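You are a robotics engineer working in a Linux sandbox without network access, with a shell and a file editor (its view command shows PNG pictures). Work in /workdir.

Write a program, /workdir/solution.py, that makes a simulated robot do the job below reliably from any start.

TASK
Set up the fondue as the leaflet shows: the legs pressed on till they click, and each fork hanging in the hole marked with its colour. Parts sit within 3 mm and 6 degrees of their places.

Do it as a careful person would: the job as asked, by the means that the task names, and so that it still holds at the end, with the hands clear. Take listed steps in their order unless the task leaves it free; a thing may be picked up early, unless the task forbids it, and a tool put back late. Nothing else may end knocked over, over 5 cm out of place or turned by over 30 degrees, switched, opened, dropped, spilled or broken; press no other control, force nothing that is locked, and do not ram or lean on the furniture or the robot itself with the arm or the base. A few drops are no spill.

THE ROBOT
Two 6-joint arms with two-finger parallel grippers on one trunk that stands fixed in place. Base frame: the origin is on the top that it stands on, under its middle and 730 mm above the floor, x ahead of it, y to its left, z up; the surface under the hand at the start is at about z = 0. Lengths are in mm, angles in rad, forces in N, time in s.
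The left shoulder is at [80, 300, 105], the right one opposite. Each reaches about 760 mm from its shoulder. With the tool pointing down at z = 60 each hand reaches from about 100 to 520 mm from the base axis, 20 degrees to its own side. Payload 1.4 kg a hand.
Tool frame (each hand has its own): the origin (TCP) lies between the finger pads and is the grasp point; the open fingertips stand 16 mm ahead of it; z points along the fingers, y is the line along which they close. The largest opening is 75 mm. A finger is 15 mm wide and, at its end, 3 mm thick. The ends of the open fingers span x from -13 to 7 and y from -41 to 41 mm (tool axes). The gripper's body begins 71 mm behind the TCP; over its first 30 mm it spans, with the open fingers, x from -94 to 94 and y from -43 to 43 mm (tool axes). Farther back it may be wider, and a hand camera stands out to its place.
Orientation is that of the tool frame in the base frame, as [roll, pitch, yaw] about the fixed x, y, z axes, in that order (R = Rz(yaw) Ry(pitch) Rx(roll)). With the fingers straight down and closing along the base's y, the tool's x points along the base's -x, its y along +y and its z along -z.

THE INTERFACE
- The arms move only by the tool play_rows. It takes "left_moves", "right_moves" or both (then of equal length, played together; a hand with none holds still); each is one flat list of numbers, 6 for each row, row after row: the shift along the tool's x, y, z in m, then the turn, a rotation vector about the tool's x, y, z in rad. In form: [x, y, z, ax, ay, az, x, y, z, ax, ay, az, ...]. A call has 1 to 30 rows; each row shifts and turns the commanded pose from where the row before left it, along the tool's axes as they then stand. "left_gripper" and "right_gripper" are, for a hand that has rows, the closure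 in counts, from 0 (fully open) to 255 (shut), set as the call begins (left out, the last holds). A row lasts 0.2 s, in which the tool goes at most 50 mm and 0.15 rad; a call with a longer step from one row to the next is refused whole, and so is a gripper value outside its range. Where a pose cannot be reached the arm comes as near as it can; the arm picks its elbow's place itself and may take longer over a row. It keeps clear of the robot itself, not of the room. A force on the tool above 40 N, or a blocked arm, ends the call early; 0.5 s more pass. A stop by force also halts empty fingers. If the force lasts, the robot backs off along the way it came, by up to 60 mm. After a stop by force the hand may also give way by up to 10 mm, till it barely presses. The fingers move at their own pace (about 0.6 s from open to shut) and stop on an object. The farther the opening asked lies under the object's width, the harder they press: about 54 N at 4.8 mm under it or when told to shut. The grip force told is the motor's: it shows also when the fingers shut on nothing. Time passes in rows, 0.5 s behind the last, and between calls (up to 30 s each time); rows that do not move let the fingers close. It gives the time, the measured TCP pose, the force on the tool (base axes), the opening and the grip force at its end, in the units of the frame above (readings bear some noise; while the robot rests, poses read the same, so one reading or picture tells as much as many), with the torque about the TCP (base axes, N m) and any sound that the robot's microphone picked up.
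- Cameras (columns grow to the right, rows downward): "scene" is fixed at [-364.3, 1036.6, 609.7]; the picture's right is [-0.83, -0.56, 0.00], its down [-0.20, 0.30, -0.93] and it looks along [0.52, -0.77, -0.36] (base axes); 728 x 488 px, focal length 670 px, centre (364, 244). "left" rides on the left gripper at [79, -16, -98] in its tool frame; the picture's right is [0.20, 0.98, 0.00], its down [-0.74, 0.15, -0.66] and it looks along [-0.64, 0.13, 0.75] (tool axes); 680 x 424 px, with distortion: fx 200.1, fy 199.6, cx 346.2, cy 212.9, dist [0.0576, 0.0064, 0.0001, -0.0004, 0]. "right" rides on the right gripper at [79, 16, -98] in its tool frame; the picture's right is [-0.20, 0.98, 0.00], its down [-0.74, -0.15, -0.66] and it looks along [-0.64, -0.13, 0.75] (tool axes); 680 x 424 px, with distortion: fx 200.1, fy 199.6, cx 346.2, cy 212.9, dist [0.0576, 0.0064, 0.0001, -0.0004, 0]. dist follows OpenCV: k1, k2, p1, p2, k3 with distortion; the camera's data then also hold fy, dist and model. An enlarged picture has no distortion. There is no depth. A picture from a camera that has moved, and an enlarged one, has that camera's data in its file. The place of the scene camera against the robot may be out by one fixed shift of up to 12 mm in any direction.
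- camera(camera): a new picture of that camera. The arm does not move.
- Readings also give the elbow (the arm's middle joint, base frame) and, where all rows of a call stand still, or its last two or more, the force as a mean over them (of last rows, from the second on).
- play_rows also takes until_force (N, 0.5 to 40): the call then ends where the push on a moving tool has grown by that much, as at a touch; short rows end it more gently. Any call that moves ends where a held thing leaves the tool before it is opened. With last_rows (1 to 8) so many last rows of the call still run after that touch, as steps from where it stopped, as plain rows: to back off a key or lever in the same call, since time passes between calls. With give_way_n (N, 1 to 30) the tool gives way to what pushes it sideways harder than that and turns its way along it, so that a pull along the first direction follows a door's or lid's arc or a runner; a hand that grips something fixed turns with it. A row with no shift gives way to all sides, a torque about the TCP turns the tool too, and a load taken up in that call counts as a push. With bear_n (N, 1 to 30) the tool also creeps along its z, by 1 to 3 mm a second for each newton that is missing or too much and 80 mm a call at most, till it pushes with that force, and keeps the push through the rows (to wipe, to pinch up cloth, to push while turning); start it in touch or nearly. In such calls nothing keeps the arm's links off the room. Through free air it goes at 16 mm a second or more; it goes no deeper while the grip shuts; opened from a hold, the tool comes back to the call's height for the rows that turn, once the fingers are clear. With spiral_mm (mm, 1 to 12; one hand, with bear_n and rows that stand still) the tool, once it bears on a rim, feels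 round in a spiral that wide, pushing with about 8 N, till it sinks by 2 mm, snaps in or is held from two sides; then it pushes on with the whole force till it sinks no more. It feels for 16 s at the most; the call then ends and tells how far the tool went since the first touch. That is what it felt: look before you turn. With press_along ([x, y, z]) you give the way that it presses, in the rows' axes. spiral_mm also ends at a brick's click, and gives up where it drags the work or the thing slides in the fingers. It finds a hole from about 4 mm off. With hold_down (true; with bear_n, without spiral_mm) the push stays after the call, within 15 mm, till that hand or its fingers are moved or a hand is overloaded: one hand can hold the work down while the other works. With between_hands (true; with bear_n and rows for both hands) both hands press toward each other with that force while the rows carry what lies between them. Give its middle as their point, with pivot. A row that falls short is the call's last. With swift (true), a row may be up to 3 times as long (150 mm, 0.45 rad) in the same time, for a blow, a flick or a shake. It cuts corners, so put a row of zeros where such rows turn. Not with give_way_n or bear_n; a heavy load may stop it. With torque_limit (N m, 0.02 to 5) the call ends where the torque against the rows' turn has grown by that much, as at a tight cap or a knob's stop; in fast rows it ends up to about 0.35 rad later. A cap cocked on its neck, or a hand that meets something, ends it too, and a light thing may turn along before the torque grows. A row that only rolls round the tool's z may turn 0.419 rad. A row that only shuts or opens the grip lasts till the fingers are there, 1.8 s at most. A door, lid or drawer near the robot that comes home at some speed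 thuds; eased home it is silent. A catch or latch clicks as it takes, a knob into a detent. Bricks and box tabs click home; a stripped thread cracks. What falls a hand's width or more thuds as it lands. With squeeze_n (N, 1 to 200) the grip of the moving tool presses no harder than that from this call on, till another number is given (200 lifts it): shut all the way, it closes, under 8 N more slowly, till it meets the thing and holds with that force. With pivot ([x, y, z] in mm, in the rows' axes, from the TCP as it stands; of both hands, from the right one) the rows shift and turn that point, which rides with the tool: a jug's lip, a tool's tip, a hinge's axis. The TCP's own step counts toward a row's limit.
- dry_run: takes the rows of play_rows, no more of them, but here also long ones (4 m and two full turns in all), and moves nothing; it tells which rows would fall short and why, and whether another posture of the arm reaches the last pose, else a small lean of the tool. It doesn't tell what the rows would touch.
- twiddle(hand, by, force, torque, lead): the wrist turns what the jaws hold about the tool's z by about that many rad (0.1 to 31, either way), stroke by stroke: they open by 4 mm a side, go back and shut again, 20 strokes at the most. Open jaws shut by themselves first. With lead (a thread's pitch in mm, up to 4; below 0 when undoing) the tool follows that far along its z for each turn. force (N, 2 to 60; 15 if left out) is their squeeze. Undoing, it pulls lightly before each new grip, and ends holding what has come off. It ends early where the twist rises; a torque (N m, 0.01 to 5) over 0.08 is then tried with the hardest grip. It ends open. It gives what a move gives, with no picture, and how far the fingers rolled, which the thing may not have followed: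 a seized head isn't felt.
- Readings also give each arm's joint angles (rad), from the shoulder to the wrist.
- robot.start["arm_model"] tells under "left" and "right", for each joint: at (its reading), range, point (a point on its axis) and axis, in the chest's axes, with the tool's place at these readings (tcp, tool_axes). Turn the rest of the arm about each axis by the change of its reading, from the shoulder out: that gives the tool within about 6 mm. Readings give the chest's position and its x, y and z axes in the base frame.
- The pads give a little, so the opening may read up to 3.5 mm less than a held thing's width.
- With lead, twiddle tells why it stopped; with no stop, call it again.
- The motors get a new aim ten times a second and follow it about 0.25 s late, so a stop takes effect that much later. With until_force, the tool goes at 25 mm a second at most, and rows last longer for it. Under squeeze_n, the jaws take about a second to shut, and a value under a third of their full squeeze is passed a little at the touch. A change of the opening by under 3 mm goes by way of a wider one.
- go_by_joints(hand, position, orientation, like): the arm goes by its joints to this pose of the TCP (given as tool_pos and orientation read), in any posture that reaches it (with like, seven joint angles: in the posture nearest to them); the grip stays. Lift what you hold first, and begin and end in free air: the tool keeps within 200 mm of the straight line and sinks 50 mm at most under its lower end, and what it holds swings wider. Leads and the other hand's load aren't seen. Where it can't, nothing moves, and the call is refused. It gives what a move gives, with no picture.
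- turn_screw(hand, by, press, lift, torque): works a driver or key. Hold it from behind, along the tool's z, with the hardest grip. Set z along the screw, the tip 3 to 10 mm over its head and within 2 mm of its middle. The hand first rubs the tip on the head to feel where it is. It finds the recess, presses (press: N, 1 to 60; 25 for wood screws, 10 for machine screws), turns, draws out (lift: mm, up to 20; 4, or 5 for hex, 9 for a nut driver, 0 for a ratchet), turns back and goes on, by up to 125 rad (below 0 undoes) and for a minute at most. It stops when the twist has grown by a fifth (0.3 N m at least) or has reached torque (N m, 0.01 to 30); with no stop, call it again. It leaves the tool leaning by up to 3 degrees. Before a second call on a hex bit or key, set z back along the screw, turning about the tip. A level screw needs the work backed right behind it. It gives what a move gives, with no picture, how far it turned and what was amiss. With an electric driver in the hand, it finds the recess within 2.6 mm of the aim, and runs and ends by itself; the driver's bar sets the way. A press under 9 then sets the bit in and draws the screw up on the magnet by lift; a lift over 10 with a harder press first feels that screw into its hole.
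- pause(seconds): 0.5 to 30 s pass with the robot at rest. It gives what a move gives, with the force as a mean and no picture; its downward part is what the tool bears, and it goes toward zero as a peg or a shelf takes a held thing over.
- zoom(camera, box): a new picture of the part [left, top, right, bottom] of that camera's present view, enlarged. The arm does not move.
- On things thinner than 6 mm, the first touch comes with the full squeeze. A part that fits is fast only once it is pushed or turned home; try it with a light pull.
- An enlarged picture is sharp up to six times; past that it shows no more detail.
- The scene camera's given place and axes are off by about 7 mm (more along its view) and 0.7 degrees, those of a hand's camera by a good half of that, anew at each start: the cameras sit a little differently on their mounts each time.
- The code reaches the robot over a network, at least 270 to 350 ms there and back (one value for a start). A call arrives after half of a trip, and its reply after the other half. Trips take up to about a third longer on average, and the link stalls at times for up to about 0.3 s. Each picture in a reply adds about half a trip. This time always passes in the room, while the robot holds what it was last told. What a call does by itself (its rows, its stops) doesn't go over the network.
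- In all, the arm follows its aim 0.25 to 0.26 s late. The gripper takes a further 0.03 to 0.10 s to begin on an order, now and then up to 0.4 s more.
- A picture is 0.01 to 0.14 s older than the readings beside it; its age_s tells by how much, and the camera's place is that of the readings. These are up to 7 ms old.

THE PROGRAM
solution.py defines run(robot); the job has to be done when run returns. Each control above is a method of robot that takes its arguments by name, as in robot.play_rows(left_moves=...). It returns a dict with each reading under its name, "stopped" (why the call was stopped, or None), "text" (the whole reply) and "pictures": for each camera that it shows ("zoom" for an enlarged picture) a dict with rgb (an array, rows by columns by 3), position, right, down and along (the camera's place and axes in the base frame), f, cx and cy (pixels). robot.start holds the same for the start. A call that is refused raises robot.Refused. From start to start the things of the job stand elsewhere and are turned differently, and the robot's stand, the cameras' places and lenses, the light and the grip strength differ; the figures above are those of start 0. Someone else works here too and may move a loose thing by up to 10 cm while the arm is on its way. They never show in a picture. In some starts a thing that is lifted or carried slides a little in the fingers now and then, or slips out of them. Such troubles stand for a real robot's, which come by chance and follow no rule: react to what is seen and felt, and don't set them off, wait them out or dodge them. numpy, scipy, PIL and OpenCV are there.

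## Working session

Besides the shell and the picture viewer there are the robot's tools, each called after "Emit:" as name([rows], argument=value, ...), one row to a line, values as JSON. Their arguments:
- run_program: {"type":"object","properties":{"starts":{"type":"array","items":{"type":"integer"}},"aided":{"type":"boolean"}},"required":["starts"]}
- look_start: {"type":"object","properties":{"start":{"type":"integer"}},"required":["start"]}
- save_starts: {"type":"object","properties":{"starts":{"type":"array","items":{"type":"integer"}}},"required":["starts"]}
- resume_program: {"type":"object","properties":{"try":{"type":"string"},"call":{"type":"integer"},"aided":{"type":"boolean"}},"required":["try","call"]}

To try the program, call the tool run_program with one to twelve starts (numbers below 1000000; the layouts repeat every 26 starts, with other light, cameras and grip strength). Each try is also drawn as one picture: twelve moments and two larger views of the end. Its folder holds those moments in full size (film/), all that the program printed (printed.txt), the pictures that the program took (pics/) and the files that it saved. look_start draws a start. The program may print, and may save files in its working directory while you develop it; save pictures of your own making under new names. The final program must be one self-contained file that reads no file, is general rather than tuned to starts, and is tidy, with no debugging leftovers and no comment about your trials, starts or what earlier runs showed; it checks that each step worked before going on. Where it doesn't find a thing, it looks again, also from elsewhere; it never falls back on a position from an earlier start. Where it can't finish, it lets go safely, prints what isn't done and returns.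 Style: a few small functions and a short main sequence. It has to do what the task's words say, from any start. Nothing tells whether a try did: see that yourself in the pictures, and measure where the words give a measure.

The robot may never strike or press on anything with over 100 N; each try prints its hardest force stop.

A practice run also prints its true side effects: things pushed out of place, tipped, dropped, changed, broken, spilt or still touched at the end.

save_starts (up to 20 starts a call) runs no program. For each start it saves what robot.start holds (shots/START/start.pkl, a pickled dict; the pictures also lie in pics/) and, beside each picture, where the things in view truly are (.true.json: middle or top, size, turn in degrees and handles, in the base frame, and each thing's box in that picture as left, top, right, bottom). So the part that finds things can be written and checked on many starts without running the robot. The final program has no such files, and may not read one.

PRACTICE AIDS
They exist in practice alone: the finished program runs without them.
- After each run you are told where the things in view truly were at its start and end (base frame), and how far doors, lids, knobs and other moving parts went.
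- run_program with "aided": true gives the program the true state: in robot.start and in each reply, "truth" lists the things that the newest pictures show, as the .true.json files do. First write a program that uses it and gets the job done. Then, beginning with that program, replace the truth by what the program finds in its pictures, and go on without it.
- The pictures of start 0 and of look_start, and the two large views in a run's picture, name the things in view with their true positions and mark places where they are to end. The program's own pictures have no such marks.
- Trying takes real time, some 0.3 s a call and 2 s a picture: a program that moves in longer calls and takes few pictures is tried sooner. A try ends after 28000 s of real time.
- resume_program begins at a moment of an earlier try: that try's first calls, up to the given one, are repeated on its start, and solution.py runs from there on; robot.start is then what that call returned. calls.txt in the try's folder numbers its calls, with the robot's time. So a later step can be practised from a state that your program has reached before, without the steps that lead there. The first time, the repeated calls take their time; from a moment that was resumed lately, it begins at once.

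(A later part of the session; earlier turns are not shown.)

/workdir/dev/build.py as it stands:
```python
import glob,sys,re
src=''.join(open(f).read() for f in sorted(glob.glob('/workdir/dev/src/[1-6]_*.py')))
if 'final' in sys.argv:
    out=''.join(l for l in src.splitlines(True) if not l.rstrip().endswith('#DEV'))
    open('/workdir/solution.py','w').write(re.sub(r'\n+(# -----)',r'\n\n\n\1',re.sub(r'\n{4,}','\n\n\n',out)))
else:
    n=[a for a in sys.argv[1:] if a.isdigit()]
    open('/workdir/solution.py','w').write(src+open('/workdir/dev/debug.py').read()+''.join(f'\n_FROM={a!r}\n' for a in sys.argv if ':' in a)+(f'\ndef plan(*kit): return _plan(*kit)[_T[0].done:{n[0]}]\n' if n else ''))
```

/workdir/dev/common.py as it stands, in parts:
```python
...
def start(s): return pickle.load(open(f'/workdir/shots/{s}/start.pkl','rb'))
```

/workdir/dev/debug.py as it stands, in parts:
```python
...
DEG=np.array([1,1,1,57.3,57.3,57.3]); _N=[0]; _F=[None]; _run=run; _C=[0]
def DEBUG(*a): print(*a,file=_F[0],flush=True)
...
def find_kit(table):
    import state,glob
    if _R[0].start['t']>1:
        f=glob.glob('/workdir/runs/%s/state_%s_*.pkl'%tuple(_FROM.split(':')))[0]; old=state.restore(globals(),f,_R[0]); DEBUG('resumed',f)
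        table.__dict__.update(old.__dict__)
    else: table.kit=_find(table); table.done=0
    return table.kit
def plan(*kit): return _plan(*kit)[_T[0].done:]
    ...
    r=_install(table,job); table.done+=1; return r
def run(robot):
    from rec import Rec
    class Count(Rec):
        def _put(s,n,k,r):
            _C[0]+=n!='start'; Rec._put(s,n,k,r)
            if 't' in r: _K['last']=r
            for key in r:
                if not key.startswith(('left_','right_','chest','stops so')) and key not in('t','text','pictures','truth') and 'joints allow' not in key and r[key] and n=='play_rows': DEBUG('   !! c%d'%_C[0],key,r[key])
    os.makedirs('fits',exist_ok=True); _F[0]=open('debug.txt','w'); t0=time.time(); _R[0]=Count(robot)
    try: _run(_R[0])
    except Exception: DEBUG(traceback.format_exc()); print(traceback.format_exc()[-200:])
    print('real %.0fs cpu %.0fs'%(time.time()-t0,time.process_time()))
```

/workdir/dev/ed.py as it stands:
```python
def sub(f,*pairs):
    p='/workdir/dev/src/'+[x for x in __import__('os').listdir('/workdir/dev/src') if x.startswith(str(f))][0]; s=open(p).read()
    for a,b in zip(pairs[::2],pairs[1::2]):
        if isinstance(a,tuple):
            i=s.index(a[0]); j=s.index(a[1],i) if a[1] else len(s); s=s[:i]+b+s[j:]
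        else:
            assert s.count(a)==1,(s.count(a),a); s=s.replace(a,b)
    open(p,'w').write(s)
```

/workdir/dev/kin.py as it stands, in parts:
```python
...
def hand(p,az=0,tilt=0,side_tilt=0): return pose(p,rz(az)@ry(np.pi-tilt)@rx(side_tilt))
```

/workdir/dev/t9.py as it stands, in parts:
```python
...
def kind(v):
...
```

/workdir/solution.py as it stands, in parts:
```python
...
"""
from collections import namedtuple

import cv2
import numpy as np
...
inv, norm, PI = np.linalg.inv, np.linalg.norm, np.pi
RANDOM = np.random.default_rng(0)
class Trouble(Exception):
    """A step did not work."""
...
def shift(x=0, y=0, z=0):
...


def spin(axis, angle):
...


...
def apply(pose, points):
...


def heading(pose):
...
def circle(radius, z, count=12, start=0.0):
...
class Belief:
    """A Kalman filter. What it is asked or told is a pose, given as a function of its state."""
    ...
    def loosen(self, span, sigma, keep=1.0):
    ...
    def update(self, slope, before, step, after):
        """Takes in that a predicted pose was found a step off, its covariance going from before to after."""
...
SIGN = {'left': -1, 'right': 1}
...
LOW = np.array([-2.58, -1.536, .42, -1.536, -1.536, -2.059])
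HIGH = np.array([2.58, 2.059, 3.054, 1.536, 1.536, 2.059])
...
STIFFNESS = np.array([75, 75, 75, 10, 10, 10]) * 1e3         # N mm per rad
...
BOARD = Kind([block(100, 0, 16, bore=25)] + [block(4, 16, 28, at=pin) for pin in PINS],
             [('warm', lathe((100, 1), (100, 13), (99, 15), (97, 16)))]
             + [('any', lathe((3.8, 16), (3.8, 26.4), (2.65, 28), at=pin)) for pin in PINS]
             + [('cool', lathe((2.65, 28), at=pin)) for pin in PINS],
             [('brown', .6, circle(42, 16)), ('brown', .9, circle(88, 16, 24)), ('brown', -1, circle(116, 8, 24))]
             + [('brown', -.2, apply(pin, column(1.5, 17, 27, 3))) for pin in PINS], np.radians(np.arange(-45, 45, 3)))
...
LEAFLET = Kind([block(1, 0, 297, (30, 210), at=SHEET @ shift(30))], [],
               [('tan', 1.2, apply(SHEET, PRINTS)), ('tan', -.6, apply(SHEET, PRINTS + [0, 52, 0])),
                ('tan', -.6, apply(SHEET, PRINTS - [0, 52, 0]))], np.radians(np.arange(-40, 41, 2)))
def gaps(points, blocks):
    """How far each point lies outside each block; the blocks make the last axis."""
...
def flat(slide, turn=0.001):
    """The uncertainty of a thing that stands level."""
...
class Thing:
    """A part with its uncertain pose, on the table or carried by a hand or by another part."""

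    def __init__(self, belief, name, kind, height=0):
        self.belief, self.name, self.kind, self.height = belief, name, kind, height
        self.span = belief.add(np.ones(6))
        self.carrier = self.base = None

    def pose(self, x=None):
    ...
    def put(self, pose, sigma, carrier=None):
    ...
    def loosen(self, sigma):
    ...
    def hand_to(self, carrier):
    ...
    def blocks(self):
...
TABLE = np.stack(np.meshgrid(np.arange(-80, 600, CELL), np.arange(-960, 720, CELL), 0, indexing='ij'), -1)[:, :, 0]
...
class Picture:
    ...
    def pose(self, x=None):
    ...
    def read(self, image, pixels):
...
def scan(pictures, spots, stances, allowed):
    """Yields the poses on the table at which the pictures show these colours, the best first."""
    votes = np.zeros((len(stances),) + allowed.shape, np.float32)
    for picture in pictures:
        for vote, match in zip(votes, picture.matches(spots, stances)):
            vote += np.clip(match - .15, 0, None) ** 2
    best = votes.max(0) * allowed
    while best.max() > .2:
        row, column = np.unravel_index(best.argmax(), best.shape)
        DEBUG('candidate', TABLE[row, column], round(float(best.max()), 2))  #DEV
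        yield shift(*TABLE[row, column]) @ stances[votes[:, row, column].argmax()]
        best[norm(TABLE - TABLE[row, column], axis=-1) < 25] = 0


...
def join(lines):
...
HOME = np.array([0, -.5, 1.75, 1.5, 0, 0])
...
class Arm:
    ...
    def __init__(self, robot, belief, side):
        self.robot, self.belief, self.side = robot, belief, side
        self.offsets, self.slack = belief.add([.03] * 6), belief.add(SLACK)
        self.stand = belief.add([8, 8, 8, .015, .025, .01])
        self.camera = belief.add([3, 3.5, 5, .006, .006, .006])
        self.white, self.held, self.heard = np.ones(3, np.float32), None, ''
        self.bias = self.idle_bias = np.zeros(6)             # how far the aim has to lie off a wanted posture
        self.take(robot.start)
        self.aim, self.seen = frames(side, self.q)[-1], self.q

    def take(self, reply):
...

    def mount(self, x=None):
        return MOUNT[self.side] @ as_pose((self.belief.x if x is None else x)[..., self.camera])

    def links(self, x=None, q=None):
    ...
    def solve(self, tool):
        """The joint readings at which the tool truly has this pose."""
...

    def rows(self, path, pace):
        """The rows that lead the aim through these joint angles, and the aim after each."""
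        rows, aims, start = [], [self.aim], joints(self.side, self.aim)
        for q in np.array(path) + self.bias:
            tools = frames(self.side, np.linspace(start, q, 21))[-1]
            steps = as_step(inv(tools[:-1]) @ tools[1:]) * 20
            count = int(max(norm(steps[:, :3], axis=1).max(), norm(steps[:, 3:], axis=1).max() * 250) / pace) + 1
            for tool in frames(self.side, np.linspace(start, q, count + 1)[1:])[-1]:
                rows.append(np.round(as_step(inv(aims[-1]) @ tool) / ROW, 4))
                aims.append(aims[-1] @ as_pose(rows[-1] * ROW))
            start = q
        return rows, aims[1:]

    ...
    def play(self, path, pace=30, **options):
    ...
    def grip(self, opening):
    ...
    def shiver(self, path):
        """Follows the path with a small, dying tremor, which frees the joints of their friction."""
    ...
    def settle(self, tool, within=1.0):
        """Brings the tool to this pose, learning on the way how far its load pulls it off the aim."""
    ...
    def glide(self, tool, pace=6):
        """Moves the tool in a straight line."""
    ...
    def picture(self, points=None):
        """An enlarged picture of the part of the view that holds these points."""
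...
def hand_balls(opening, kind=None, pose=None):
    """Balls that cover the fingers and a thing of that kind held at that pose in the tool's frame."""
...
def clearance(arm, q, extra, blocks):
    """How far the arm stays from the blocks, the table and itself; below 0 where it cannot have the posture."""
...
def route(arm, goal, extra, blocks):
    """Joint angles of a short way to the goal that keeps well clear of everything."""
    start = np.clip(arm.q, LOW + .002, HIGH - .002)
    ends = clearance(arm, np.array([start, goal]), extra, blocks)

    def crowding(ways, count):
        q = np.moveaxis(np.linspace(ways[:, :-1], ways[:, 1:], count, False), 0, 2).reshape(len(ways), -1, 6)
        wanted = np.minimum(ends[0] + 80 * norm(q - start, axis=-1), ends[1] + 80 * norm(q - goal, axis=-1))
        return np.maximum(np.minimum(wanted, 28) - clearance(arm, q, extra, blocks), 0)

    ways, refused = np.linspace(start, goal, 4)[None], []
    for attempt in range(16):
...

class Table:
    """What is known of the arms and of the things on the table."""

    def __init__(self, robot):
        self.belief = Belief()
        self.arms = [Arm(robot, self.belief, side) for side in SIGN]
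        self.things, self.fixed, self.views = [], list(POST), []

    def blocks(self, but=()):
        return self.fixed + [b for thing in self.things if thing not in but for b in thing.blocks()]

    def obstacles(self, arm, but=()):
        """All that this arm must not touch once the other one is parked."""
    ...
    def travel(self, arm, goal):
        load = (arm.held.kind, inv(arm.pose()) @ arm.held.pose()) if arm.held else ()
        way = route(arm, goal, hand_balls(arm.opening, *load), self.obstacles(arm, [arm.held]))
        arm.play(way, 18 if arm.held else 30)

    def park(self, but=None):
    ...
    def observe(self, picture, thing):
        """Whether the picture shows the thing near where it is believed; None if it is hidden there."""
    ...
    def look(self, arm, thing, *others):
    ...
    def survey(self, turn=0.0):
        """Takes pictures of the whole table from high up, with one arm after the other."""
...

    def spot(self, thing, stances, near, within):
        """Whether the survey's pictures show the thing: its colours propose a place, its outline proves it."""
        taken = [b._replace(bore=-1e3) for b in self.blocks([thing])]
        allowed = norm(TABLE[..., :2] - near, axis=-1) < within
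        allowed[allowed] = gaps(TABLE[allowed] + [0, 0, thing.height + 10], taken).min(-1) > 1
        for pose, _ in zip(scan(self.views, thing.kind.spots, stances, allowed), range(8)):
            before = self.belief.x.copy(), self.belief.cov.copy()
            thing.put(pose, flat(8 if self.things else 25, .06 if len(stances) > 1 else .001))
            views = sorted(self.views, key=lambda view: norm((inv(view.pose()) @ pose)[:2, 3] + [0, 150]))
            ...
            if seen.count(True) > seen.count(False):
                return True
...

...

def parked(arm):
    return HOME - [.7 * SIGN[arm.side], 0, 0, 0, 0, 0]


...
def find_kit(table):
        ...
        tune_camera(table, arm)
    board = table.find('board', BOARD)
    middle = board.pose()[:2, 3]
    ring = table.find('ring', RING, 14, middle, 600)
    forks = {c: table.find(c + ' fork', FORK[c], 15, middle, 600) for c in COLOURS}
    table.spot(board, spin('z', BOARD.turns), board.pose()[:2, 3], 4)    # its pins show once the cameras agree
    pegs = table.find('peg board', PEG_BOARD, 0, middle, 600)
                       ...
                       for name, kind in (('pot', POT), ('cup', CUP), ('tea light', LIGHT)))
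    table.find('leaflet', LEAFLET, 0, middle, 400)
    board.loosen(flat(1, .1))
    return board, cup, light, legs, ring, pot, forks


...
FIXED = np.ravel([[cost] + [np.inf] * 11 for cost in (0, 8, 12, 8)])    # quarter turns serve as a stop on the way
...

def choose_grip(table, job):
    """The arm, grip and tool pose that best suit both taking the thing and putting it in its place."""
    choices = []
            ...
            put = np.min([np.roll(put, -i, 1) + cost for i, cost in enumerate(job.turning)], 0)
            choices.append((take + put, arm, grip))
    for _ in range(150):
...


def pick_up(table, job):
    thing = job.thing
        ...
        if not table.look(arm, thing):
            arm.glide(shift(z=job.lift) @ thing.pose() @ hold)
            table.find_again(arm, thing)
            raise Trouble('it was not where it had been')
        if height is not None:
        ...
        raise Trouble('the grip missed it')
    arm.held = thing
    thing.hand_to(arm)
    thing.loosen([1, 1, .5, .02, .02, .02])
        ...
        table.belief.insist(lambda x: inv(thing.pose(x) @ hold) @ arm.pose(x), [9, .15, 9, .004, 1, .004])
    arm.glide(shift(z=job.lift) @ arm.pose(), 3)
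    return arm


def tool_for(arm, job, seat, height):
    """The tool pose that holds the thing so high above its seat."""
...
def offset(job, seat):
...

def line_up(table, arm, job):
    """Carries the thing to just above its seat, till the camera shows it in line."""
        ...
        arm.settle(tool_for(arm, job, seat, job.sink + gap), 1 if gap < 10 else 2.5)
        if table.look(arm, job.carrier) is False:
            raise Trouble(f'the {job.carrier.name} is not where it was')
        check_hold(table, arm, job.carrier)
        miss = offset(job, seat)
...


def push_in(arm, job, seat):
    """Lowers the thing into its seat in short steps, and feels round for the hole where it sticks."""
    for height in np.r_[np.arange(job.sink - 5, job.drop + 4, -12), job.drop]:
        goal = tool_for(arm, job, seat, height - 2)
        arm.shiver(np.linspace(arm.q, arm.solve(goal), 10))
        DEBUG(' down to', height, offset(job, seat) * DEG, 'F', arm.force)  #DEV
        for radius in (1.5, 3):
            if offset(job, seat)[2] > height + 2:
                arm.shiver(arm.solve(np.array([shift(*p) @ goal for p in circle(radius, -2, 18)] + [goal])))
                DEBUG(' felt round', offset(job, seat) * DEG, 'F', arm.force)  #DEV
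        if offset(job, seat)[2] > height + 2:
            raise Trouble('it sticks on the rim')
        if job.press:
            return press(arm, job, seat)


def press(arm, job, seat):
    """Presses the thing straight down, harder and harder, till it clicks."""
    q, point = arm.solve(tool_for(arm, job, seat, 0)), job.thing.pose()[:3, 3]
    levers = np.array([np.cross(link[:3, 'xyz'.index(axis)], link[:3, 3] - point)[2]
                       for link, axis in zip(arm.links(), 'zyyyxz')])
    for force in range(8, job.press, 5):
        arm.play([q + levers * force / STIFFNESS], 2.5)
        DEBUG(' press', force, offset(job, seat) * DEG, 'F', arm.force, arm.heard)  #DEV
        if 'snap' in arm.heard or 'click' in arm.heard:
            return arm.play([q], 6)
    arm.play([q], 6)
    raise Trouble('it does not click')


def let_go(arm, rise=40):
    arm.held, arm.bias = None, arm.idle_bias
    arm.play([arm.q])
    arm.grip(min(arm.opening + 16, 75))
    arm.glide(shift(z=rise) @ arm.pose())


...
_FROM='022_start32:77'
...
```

```bash
cd /workdir/dev; grep -h " opening" ../runs/022*/debug.txt | sort | uniq -c | tr '\n' ' '; python3 - <<'E'
from ed import sub
s=open('debug.py').read()
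s=s.replace("    os.makedirs('fits'","""    if robot.start['t']>1:
        import pickle; robot.start['pictures']={c:dict(p,rgb=cv2.imdecode(p['rgb'],1)) for c,p in pickle.load(open('/workdir/runs/%s/log.pkl'%_FROM.split(':')[0],'rb'))[2]['pictures'].items()}
    os.makedirs('fits'""")
open('debug.py','w').write(s)
sub(2,"""    def __init__(self, belief, name, kind, height=0):
        self.belief, self.name, self.kind, self.height = belief, name, kind, height
        self.span = belief.add(np.ones(6))
        self.carrier = self.base = None
""","""    carrier = base = origin = None
    lost = clicked = False

    def __init__(self, belief, name, kind):
        self.belief, self.name, self.kind, self.span = belief, name, kind, belief.add(np.ones(6))
""")
sub(3,"(len(stances),) + allowed.shape","allowed.shape",
"    best = votes.max(0) * allowed\n","    votes *= allowed\n    best = votes.max(0)\n")
sub(4,"    start = np.clip(arm.q, LOW + .002, HIGH - .002)\n","    if not ((goal > LOW) & (goal < HIGH)).all():\n        raise Trouble('a pose is out of reach')\n    start = np.clip(arm.q, LOW + .002, HIGH - .002)\n")
sub(5,"class Table:","""LYING = shift(z=7.5) @ spin('z', np.arange(48) * PI / 24) @ spin('y', PI / 2)    # the stances of a fallen rod
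ASTRAY = [8, 8, 6, .08, .08, .08]                            # the uncertainty of a thing that has left its place


class Table:""",
"if thing not in but for b in thing.blocks()]","if thing not in but and not thing.lost\n                             for b in thing.blocks()]",
("    def spot(","def parked"),'''    def peer(self, x, y):
        """Adds two pictures of a place on the table, from two sides and as near as is safe."""
        arm, place = self.arms[int(y < 0)], np.array([[x, y, 30]])
        self.park(arm)
        yaw = np.arctan2(y + 300 * SIGN[arm.side], x - 60)
        for wrist in (-1, 1) if arm.q[5] < 0 else (1, -1):
            turn, lean, nod, side, roll = RANDOM.uniform([-.7, 0, -.5, -.7, .6], [.7, .6, 0, .3, 1.9], (400, 5)).T
            q = HOME + np.c_[yaw + turn, lean, -lean, nod, side * wrist, roll * wrist]
            seen = apply(inv(arm.pose(q=q) @ arm.mount()), place)[:, 0]
            room = clearance(arm, q, arm.hand(), self.obstacles(arm, [arm.held]))
            cost = norm(seen, axis=1) + 2 * norm(seen[:, :2] + seen[:, 2:] * [0, .3], axis=1) - 50 * room.clip(max=35)
            self.travel(arm, q[cost.argmin()])
            self.views.append(arm.picture())

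    def confirm(self, thing, pose, sigma):
        """Whether most of the pictures from above show the thing's outline about there."""
        before = self.belief.x.copy(), self.belief.cov.copy(), thing.base, thing.carrier
        thing.put(pose, sigma)
        views = sorted(self.views, key=lambda view: norm((inv(view.pose()) @ pose)[:2, 3] + [0, 150]))
        seen = [self.observe(view, thing) for view in views] if thing.kind.outlines else [True]
        DEBUG('spot', thing.name, pose[:3, 3], round(np.degrees(heading(pose))), ''.join({None: '', True: '+', False: '-'}[s] for s in seen))  #DEV
        if seen.count(True) <= seen.count(False):
            self.belief.x, self.belief.cov, thing.base, thing.carrier = before
        return seen.count(True) > seen.count(False)

    def spot(self, thing, stances, sigma, near, within):
        """Whether the pictures from above show the thing: its colours propose a place, its outline proves it."""
        taken = [b._replace(bore=-1e3) for b in self.blocks([thing])]
        close = norm(TABLE[..., :2] - near, axis=-1) < within
        free = {z: close & (gaps(TABLE + [0, 0, z + 5], taken).min(-1) > 1) for z in set(stances[:, 2, 3])}
        poses = scan(self.views, thing.kind.spots, stances, np.array([free[z] for z in stances[:, 2, 3]]))
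        return any(self.confirm(thing, pose, sigma) for pose, _ in zip(poses, range(8)))

    def search(self, thing, stances, sigma, near, within):
        """Spots the thing, if need be in new pictures and farther off."""
        for turn in (.2, -.2, None):
            if self.spot(thing, stances, sigma, near, within):
                return
            if turn:
                self.survey(turn)
                for way in (-1, 1):
                    self.peer(near[0], near[1] + way * min(within / 2, 330))
                within += 250
        raise Trouble(f'the {thing.name} is nowhere to be seen')

    def add(self, name, kind, pose, sigma, carrier):
        thing = Thing(self.belief, name, kind)
        thing.put(pose, sigma, carrier)
        self.things.append(thing)
        return thing

    def find(self, name, kind, height, near, within):
        thing = Thing(self.belief, name, kind)
        sigma = flat(8 if self.things else 25, .06 if len(kind.turns) > 1 else .001)
        self.search(thing, shift(z=height) @ spin('z', kind.turns), sigma, near, within)
        self.things.append(thing)
        return thing

    def find_again(self, thing, *guesses):
        """Looks for a thing that has left its place, first at the poses guessed."""
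        near, self.views = thing.pose()[:2, 3], []
        self.peer(*near)
        if not any(self.confirm(thing, pose, np.multiply(ASTRAY, .3)) for pose in guesses):
            stances = spin('z', thing.kind.turns)
            stances = np.r_[stances, LYING] if thing.kind.blocks[0].radius < 10 else stances
            self.search(thing, np.r_[stances, shift(z=15) @ stances], ASTRAY, near, 200)
        thing.lost = False


''',
"""        load = (arm.held.kind, inv(arm.pose()) @ arm.held.pose()) if arm.held else ()
        way = route(arm, goal, hand_balls(arm.opening, *load), self.obstacles(arm, [arm.held]))
        arm.play(way, 18 if arm.held else 30)""","""        arm.play(route(arm, goal, arm.hand(), self.obstacles(arm, [arm.held])), 18 if arm.held else 30)""",
"table.find('board', BOARD)","table.find('board', BOARD, 0, (250, 0), 1000)",
"    forks = {c: table","""    leaflet = table.find('leaflet', LEAFLET, 0, middle, 400)
    for aside in (-300, 380):
        table.peer(middle[0] - 30, middle[1] + aside)
    forks = {c: table""",
"    table.spot(board, spin('z', BOARD.turns), board.pose()[:2, 3], 4)    # its pins show once the cameras agree",
"""    for thing, within in (board, 4), (leaflet, 60):          # fine marks show only once the cameras agree
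        table.spot(thing, spin('z', thing.kind.turns), flat(8, .06), thing.pose()[:2, 3], within)""",
"    table.find('leaflet', LEAFLET, 0, middle, 400)\n    board.loosen","    board.loosen")
sub(4,"    def rows(self, path, pace):",'''    def hand(self):
        load = (self.held.kind, inv(self.pose()) @ self.held.pose()) if self.held else ()
        return hand_balls(self.opening, *load)

    def rows(self, path, pace):''')
sub(6,"def choose_grip(table, job):","def choose_grip(table, job, attempt):",
"choices.append((take + put, arm, grip))","choices.append((take + put - attempt * RANDOM.random(take.shape) ** 8, arm, grip))",
"def pick_up(table, job):","def pick_up(table, job, attempt):","choose_grip(table, job)\n","choose_grip(table, job, attempt)\n",
"""            arm.glide(shift(z=job.lift) @ thing.pose() @ hold)
            table.find_again(arm, thing)
            raise Trouble('it was not where it had been')""","""            thing.lost = True
            arm.glide(shift(z=job.lift) @ thing.pose() @ hold)
            raise Trouble('it is not where it was')""",
"    arm.held = thing\n","    arm.held, thing.origin = thing, thing.pose()\n",
"    arm.glide(shift(z=job.lift) @ arm.pose(), 3)\n    return arm\n","    arm.glide(shift(z=job.lift) @ arm.pose(), 3)\n",
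"""        if table.look(arm, job.carrier) is False:
            raise Trouble(f'the {job.carrier.name} is not where it was')
""","        check_carrier(table, arm, job)\n",
"def line_up(",'''def check_carrier(table, arm, job):
    """Sees just where the part stands that the thing goes on; all of them ride on the board."""
    for slide in (.1, 6):
        table.board.loosen(flat(slide, slide / 100))
        if table.look(arm, job.carrier) is not False:
            return
    table.board.lost = True
    raise Trouble(f'the {job.carrier.name} is not where it was')


def line_up(''',
("def let_go(","def plan("),'''def let_go(arm):
    arm.held.hand_to(None)
    arm.held, arm.bias = None, arm.idle_bias
    arm.play([arm.q])
    arm.grip(min(arm.opening + 16, 75))
    arm.glide(shift(z=35) @ arm.pose())


def inspect(table, arm, job, seat):
    """Sees how the thing sits, now that the hand is off it."""
    job.thing.put(seat, [1.5, 1.5, 2, .03, .03, .02], job.carrier)
    table.board.loosen(flat(1, .01))
    table.look(arm, job.carrier)
    job.thing.lost = not (table.look(arm, job.thing, job.carrier) or job.thing.clicked)
    DEBUG(' check', not job.thing.lost, offset(job, seat) * DEG)  #DEV


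def is_done(job):
    if job.press or job.thing.lost or isinstance(job.thing.carrier, Arm):
        return job.thing.clicked
    off = inv(job.carrier.pose() @ job.seat) @ job.thing.pose()
    turn = heading(off) if job.turning is FIXED else 0
    return max(norm(off[:2, 3]), abs(off[2, 3])) < 3 and off[2, 2] > np.cos(.1) and abs(turn) < .08


def back_off(job):
    """Lifts a held thing clear of its seat, or notes that it has slipped out."""
    arm = job.thing.carrier
    arm.grip(0)
    if arm.opening < 1:
        job.thing.lost = True
        let_go(arm)
    else:
        floor = max((job.carrier.pose() @ job.seat)[2, 3] + job.sink + 15, job.thing.origin[2, 3] + job.lift)
        arm.glide(shift(z=max(floor - job.thing.pose()[2, 3], 0)) @ arm.pose())


def put_back(table, job):
    arm = job.thing.carrier
    tool = job.thing.origin @ inv(job.thing.pose()) @ arm.pose()
    table.travel(arm, arm.solve(shift(z=job.lift) @ tool))
    arm.settle(shift(z=job.lift) @ tool)
    arm.glide(tool, 3)
    let_go(arm)


def attempt_job(table, job, attempt):
    """Takes the job up from wherever the attempt before has left it."""
    thing = job.thing
    if thing.carrier in table.arms:
        back_off(job)
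    if table.board.lost:
        table.find_again(table.board, table.board.pose())
    if thing.lost:
        guesses = [] if thing.origin is None else [job.carrier.pose() @ job.seat, thing.origin]
        table.find_again(thing, *guesses, thing.pose())
    if is_done(job):
        return thing.hand_to(job.carrier)
    if thing.carrier not in table.arms:
        pick_up(table, job, attempt)
    arm = thing.carrier
    seat = line_up(table, arm, job)
    push_in(arm, job, seat)
    let_go(arm)
    inspect(table, arm, job, seat)


def succeeds(table, name, step, *arguments):
    try:
        step(table, *arguments)
    except (Trouble, table.robot.Refused) as trouble:
        print(f'{name}: {trouble}')
        DEBUG('TROUBLE', trouble)  #DEV
        return False
    return True


def install(table, job):
    for attempt in range(7):
        DEBUG('==', job.thing.name)  #DEV
        succeeds(table, job.thing.name, attempt_job, job, attempt)
        if is_done(job):
            return True
    if job.thing.carrier in table.arms:
        succeeds(table, job.thing.name, put_back, job)
    return False


''',
("def push_in(","def let_go("),'''def push_in(arm, job, seat):
    """Lowers the thing into its seat in short steps, and feels round for the hole where it sticks."""
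    arm.heard = ''
    for height in np.r_[np.arange(job.sink - 5, job.drop + 4, -12), job.drop]:
        goal = tool_for(arm, job, seat, height - 2)
        arm.shiver(np.linspace(arm.q, arm.solve(goal), 10))
        DEBUG(' down to', height, offset(job, seat) * DEG, 'F', arm.force)  #DEV
        for radius in (1.5, 3):
            if offset(job, seat)[2] > height + 2:
                arm.shiver(arm.solve(np.array([shift(*p) @ goal for p in circle(radius, -2, 18)] + [goal])))
                DEBUG(' felt round', offset(job, seat) * DEG, 'F', arm.force)  #DEV
        if offset(job, seat)[2] > height + 2:
            raise Trouble('it sticks on the rim')
        if job.press:
            return press(arm, job, seat)


def press(arm, job, seat):
    """Presses the thing straight down, harder and harder, till it clicks."""
    q, point = arm.solve(tool_for(arm, job, seat, 0)), job.thing.pose()[:3, 3]
    levers = np.array([np.cross(link[:3, 'xyz'.index(axis)], link[:3, 3] - point)[2]
                       for link, axis in zip(arm.links(), 'zyyyxz')])
    with suppress(Trouble):
        for force in range(8, job.press, 5):
            arm.play([q + levers * force / STIFFNESS], 2.5)
            DEBUG(' press', force, offset(job, seat) * DEG, 'F', arm.force, arm.heard)  #DEV
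            if arm.heard_click():
                break
        arm.play([q], 6)
    job.thing.clicked = arm.heard_click()
    if not job.thing.clicked:
        raise Trouble('it does not click')


''',
("def run(robot)",""),'''def set_up(table):
    jobs = plan(*find_kit(table))
    while jobs and install(table, jobs[0]):
        jobs.pop(0)
    if jobs:
        raise Trouble(', '.join(job.thing.name for job in jobs))


def run(robot):
    table = Table(robot)
    if succeeds(table, 'Not done', set_up):
        print('The fondue is set up.')
    succeeds(table, 'Parking the arms', Table.park)
''')
sub(4,"self.white, self.held, self.heard = np.ones(3, np.float32), None, ''","self.white, self.held, self.heard = np.ones(3, np.float32), None, ''",
"    def mount(self","    def heard_click(self):\n        return 'snap' in self.heard or 'click' in self.heard\n\n    def mount(self")
sub(1,"from collections import namedtuple\n","from collections import namedtuple\nfrom contextlib import suppress\n")
sub(5,"        self.belief = Belief()\n","        self.robot, self.belief, self.board = robot, Belief(), None\n","    board = table.find('board'","    board = table.board = table.find('board'")
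s=open('debug.py').read()
s=s.replace("table.__dict__.update(old.__dict__)","table.__dict__.update(old.__dict__); table.board=table.things[0]")
open('debug.py','w').write(s)
E
python3 build.py 2 022_start32:77; python3 -c "import ast;ast.parse(open('/workdir/solution.py').read())"; python3 -m pyflakes ../solution.py 2>&1 | head
```

```text
      1  opening 3.2       1  opening 3.4       1  opening 3.6       1  opening 3.7       2  opening 3.8       1  opening 36.0       2  opening 36.1       3  opening 36.3       2  opening 36.4       2  opening 36.5       2  opening 4.0       1  opening 4.2       1  opening 4.3       1  opening 4.4       1  opening 46.9 
python3.13: No module named pyflakes
```

Emit:
resume_program(try="022_start32", call=77, aided=true)

```text
start 32: the program ran to its end; ended at 272 s after 77 calls; force stops 0; side effects: none; picture: runs/025_start32/film.png
truly, at the start (base frame, mm): fondue board middle [227.0, 114.0, 14.0], turned -92.0 degrees; burner cup middle [417.0, 45.0, 10.0], turned 104.0 degrees; tea light middle [31.0, -177.0, 8.0], turned -160.0 degrees; pot ring middle [257.0, 348.0, 18.0], turned -91.0 degrees; fondue pot middle [386.0, -206.0, 35.0], turned -21.0 degrees; fondue fork middle [319.0, -54.0, 89.0], turned -88.0 degrees; fondue fork middle [231.0, -57.0, 89.0], turned -88.0 degrees; fondue fork middle [363.0, -52.0, 89.0], turned -88.0 degrees; fondue fork middle [275.0, -55.0, 89.0], turned -88.0 degrees; fondue leg middle [247.0, 521.0, 53.0], turned -89.0 degrees; fondue leg middle [293.0, 522.0, 53.0], turned -89.0 degrees; fondue leg middle [339.0, 523.0, 53.0], turned -89.0 degrees; fondue leg middle [385.0, 524.0, 53.0], turned -89.0 degrees; ring rest middle [257.0, 348.0, 7.0],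 turned -91.0 degrees; sample sign middle [390.0, -495.0, 20.0], turned -90.0 degrees; leaflet middle [601.0, 162.0, 133.0], turned -91.0 degrees
truly, at the end (base frame, mm): fondue board middle [227.0, 114.0, 14.0], turned -92.0 degrees; burner cup middle [228.0, 114.0, 21.0], turned 81.0 degrees; tea light middle [229.0, 113.0, 28.0], turned -160.0 degrees; pot ring middle [257.0, 348.0, 18.0], turned -91.0 degrees; fondue pot middle [386.0, -206.0, 35.0], turned -21.0 degrees; fondue fork middle [319.0, -54.0, 89.0], turned -88.0 degrees; fondue fork middle [231.0, -57.0, 89.0], turned -88.0 degrees; fondue fork middle [363.0, -52.0, 89.0], turned -88.0 degrees; fondue fork middle [275.0, -55.0, 89.0], turned -88.0 degrees; fondue leg middle [247.0, 521.0, 53.0], turned -89.0 degrees; fondue leg middle [293.0, 522.0, 53.0], turned -89.0 degrees; fondue leg middle [339.0, 523.0, 53.0], turned -89.0 degrees; fondue leg middle [385.0, 524.0, 53.0], turned -89.0 degrees; medium trivet bar middle [170.0, -440.0, 9.0], turned 0.0 degrees; long trivet bar middle [170.0, -485.0, 9.0], turned 0.0 degrees; ring rest middle [257.0, 348.0, 7.0], turned -91.0 degrees
tea light: the arm cannot get there
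The fondue is set up.
real 99s cpu 8s
```

```bash
cd /workdir/runs; cut -c1-90 025*/debug.txt | head -30 | tr '\n' ';'
```

```text
resumed /workdir/runs/022_start32/state_77_151.pkl;#### job 1 call 1 t 152.6;== tea light; grip left (8, 38) cost 6.01; grip right (4, 19) cost 6.37;  route 0 ends [34.9 64.4] lack 0.0; grip right (4, 12) cost 6.61; grip left (8, 39) cost 7.07; grip right (3, 18) cost 7.16;  route 8 ends [68.1  8.3] lack 8.1;   fit 1 c22 tea light OK n152 s0.82 u1 [ 4.5 -0.9  0.6 -0.2  0.1 -0.   0. ] 5.2px/mm;   !! c23 right hand out of reach, approached as far as the arm can row 1 (row 1: the arm ;  SHORT True None;TROUBLE the arm cannot get there;== tea light; grip left (8, 39) cost 5.65;  route 4 ends [10.5 68.9] lack 7.0; grip right (4, 19) cost 6.44; grip right (4, 12) cost 6.76; grip left (8, 38) cost 6.96; grip right (3, 18) cost 7.59; grip left (9, 41) cost 7.76;  route 12 ends [63.3  9.8] lack 14.6;   fit 2 c45 tea light OK n155 s0.88 u3 [-1.  -0.8  2.9 -0.4 -0.   0.  -0. ] 5.8px/mm;  settle [-0.6  1.4  0.  -0.  -0.   0.2] bias [ 0.4 -0.7  0.9 -1.7 -0.4  0.4] F [ 0.7 -0.5;   fit 3 c48 tea light OK n155 s0.91 u3 [ 0.6  0.4  0.6 -0.1 -0.1  0.  -0.1] 6.8px/mm;  settle [-0.5  1.7  0.1 -0.1  0.1  0. ] bias [ 0.8  0.5 -0.4 -2.6 -0.5  1.2] F [ 0.8  0.9;  settle [ 0.2  0.5  0.3  0.1 -0.1  0. ] bias [ 0.8  1.5 -2.  -1.4 -0.5  0.8] F [-0.2  0.6;   fit 4 c52 tea light OK n155 s0.88 u1 [ 0.4 -0.1  0.2 -0.1 -0.1  0.   0.1] 7.0px/mm; at grasp [-0.1  0.2 -0.6  0.1 -0.   0. ];
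```

```bash
cd /workdir/dev; python3 - <<'E'
from ed import sub
sub(4,"        return np.maximum(np.minimum(wanted, 28) - clearance(arm, q, extra, blocks), 0)","        return np.maximum(np.minimum(wanted, 28) - clearance(arm, q, extra, blocks), 0) * 28 / wanted.clip(14, 28)")
E
python3 build.py; cat > judge.py <<'E'
"""judge RUN_PREFIX: last truth of each part against its place, and the troubles"""
import sys,glob,numpy as np,collections,re; from rec import load
for r in sorted(glob.glob('/workdir/runs/'+sys.argv[1]+'*')):
    d=open(r+'/debug.txt').read(); name=None; ev=[]
    for l in d.split('\n'):
        if l.startswith('=='): name=l[3:]
        if l.startswith('TROUBLE'): ev.append(f'{name}:{l[8:40]}')
        if l.startswith((' felt','  SHORT')): ev.append(f'{name}:{l.split()[0]}')
    print(r.split('/')[-1],dict(collections.Counter(ev)),'BAD',dict(collections.Counter(re.findall(r'c\d+ (\D+) BAD',d))))
E
```

```text
(no output)
```

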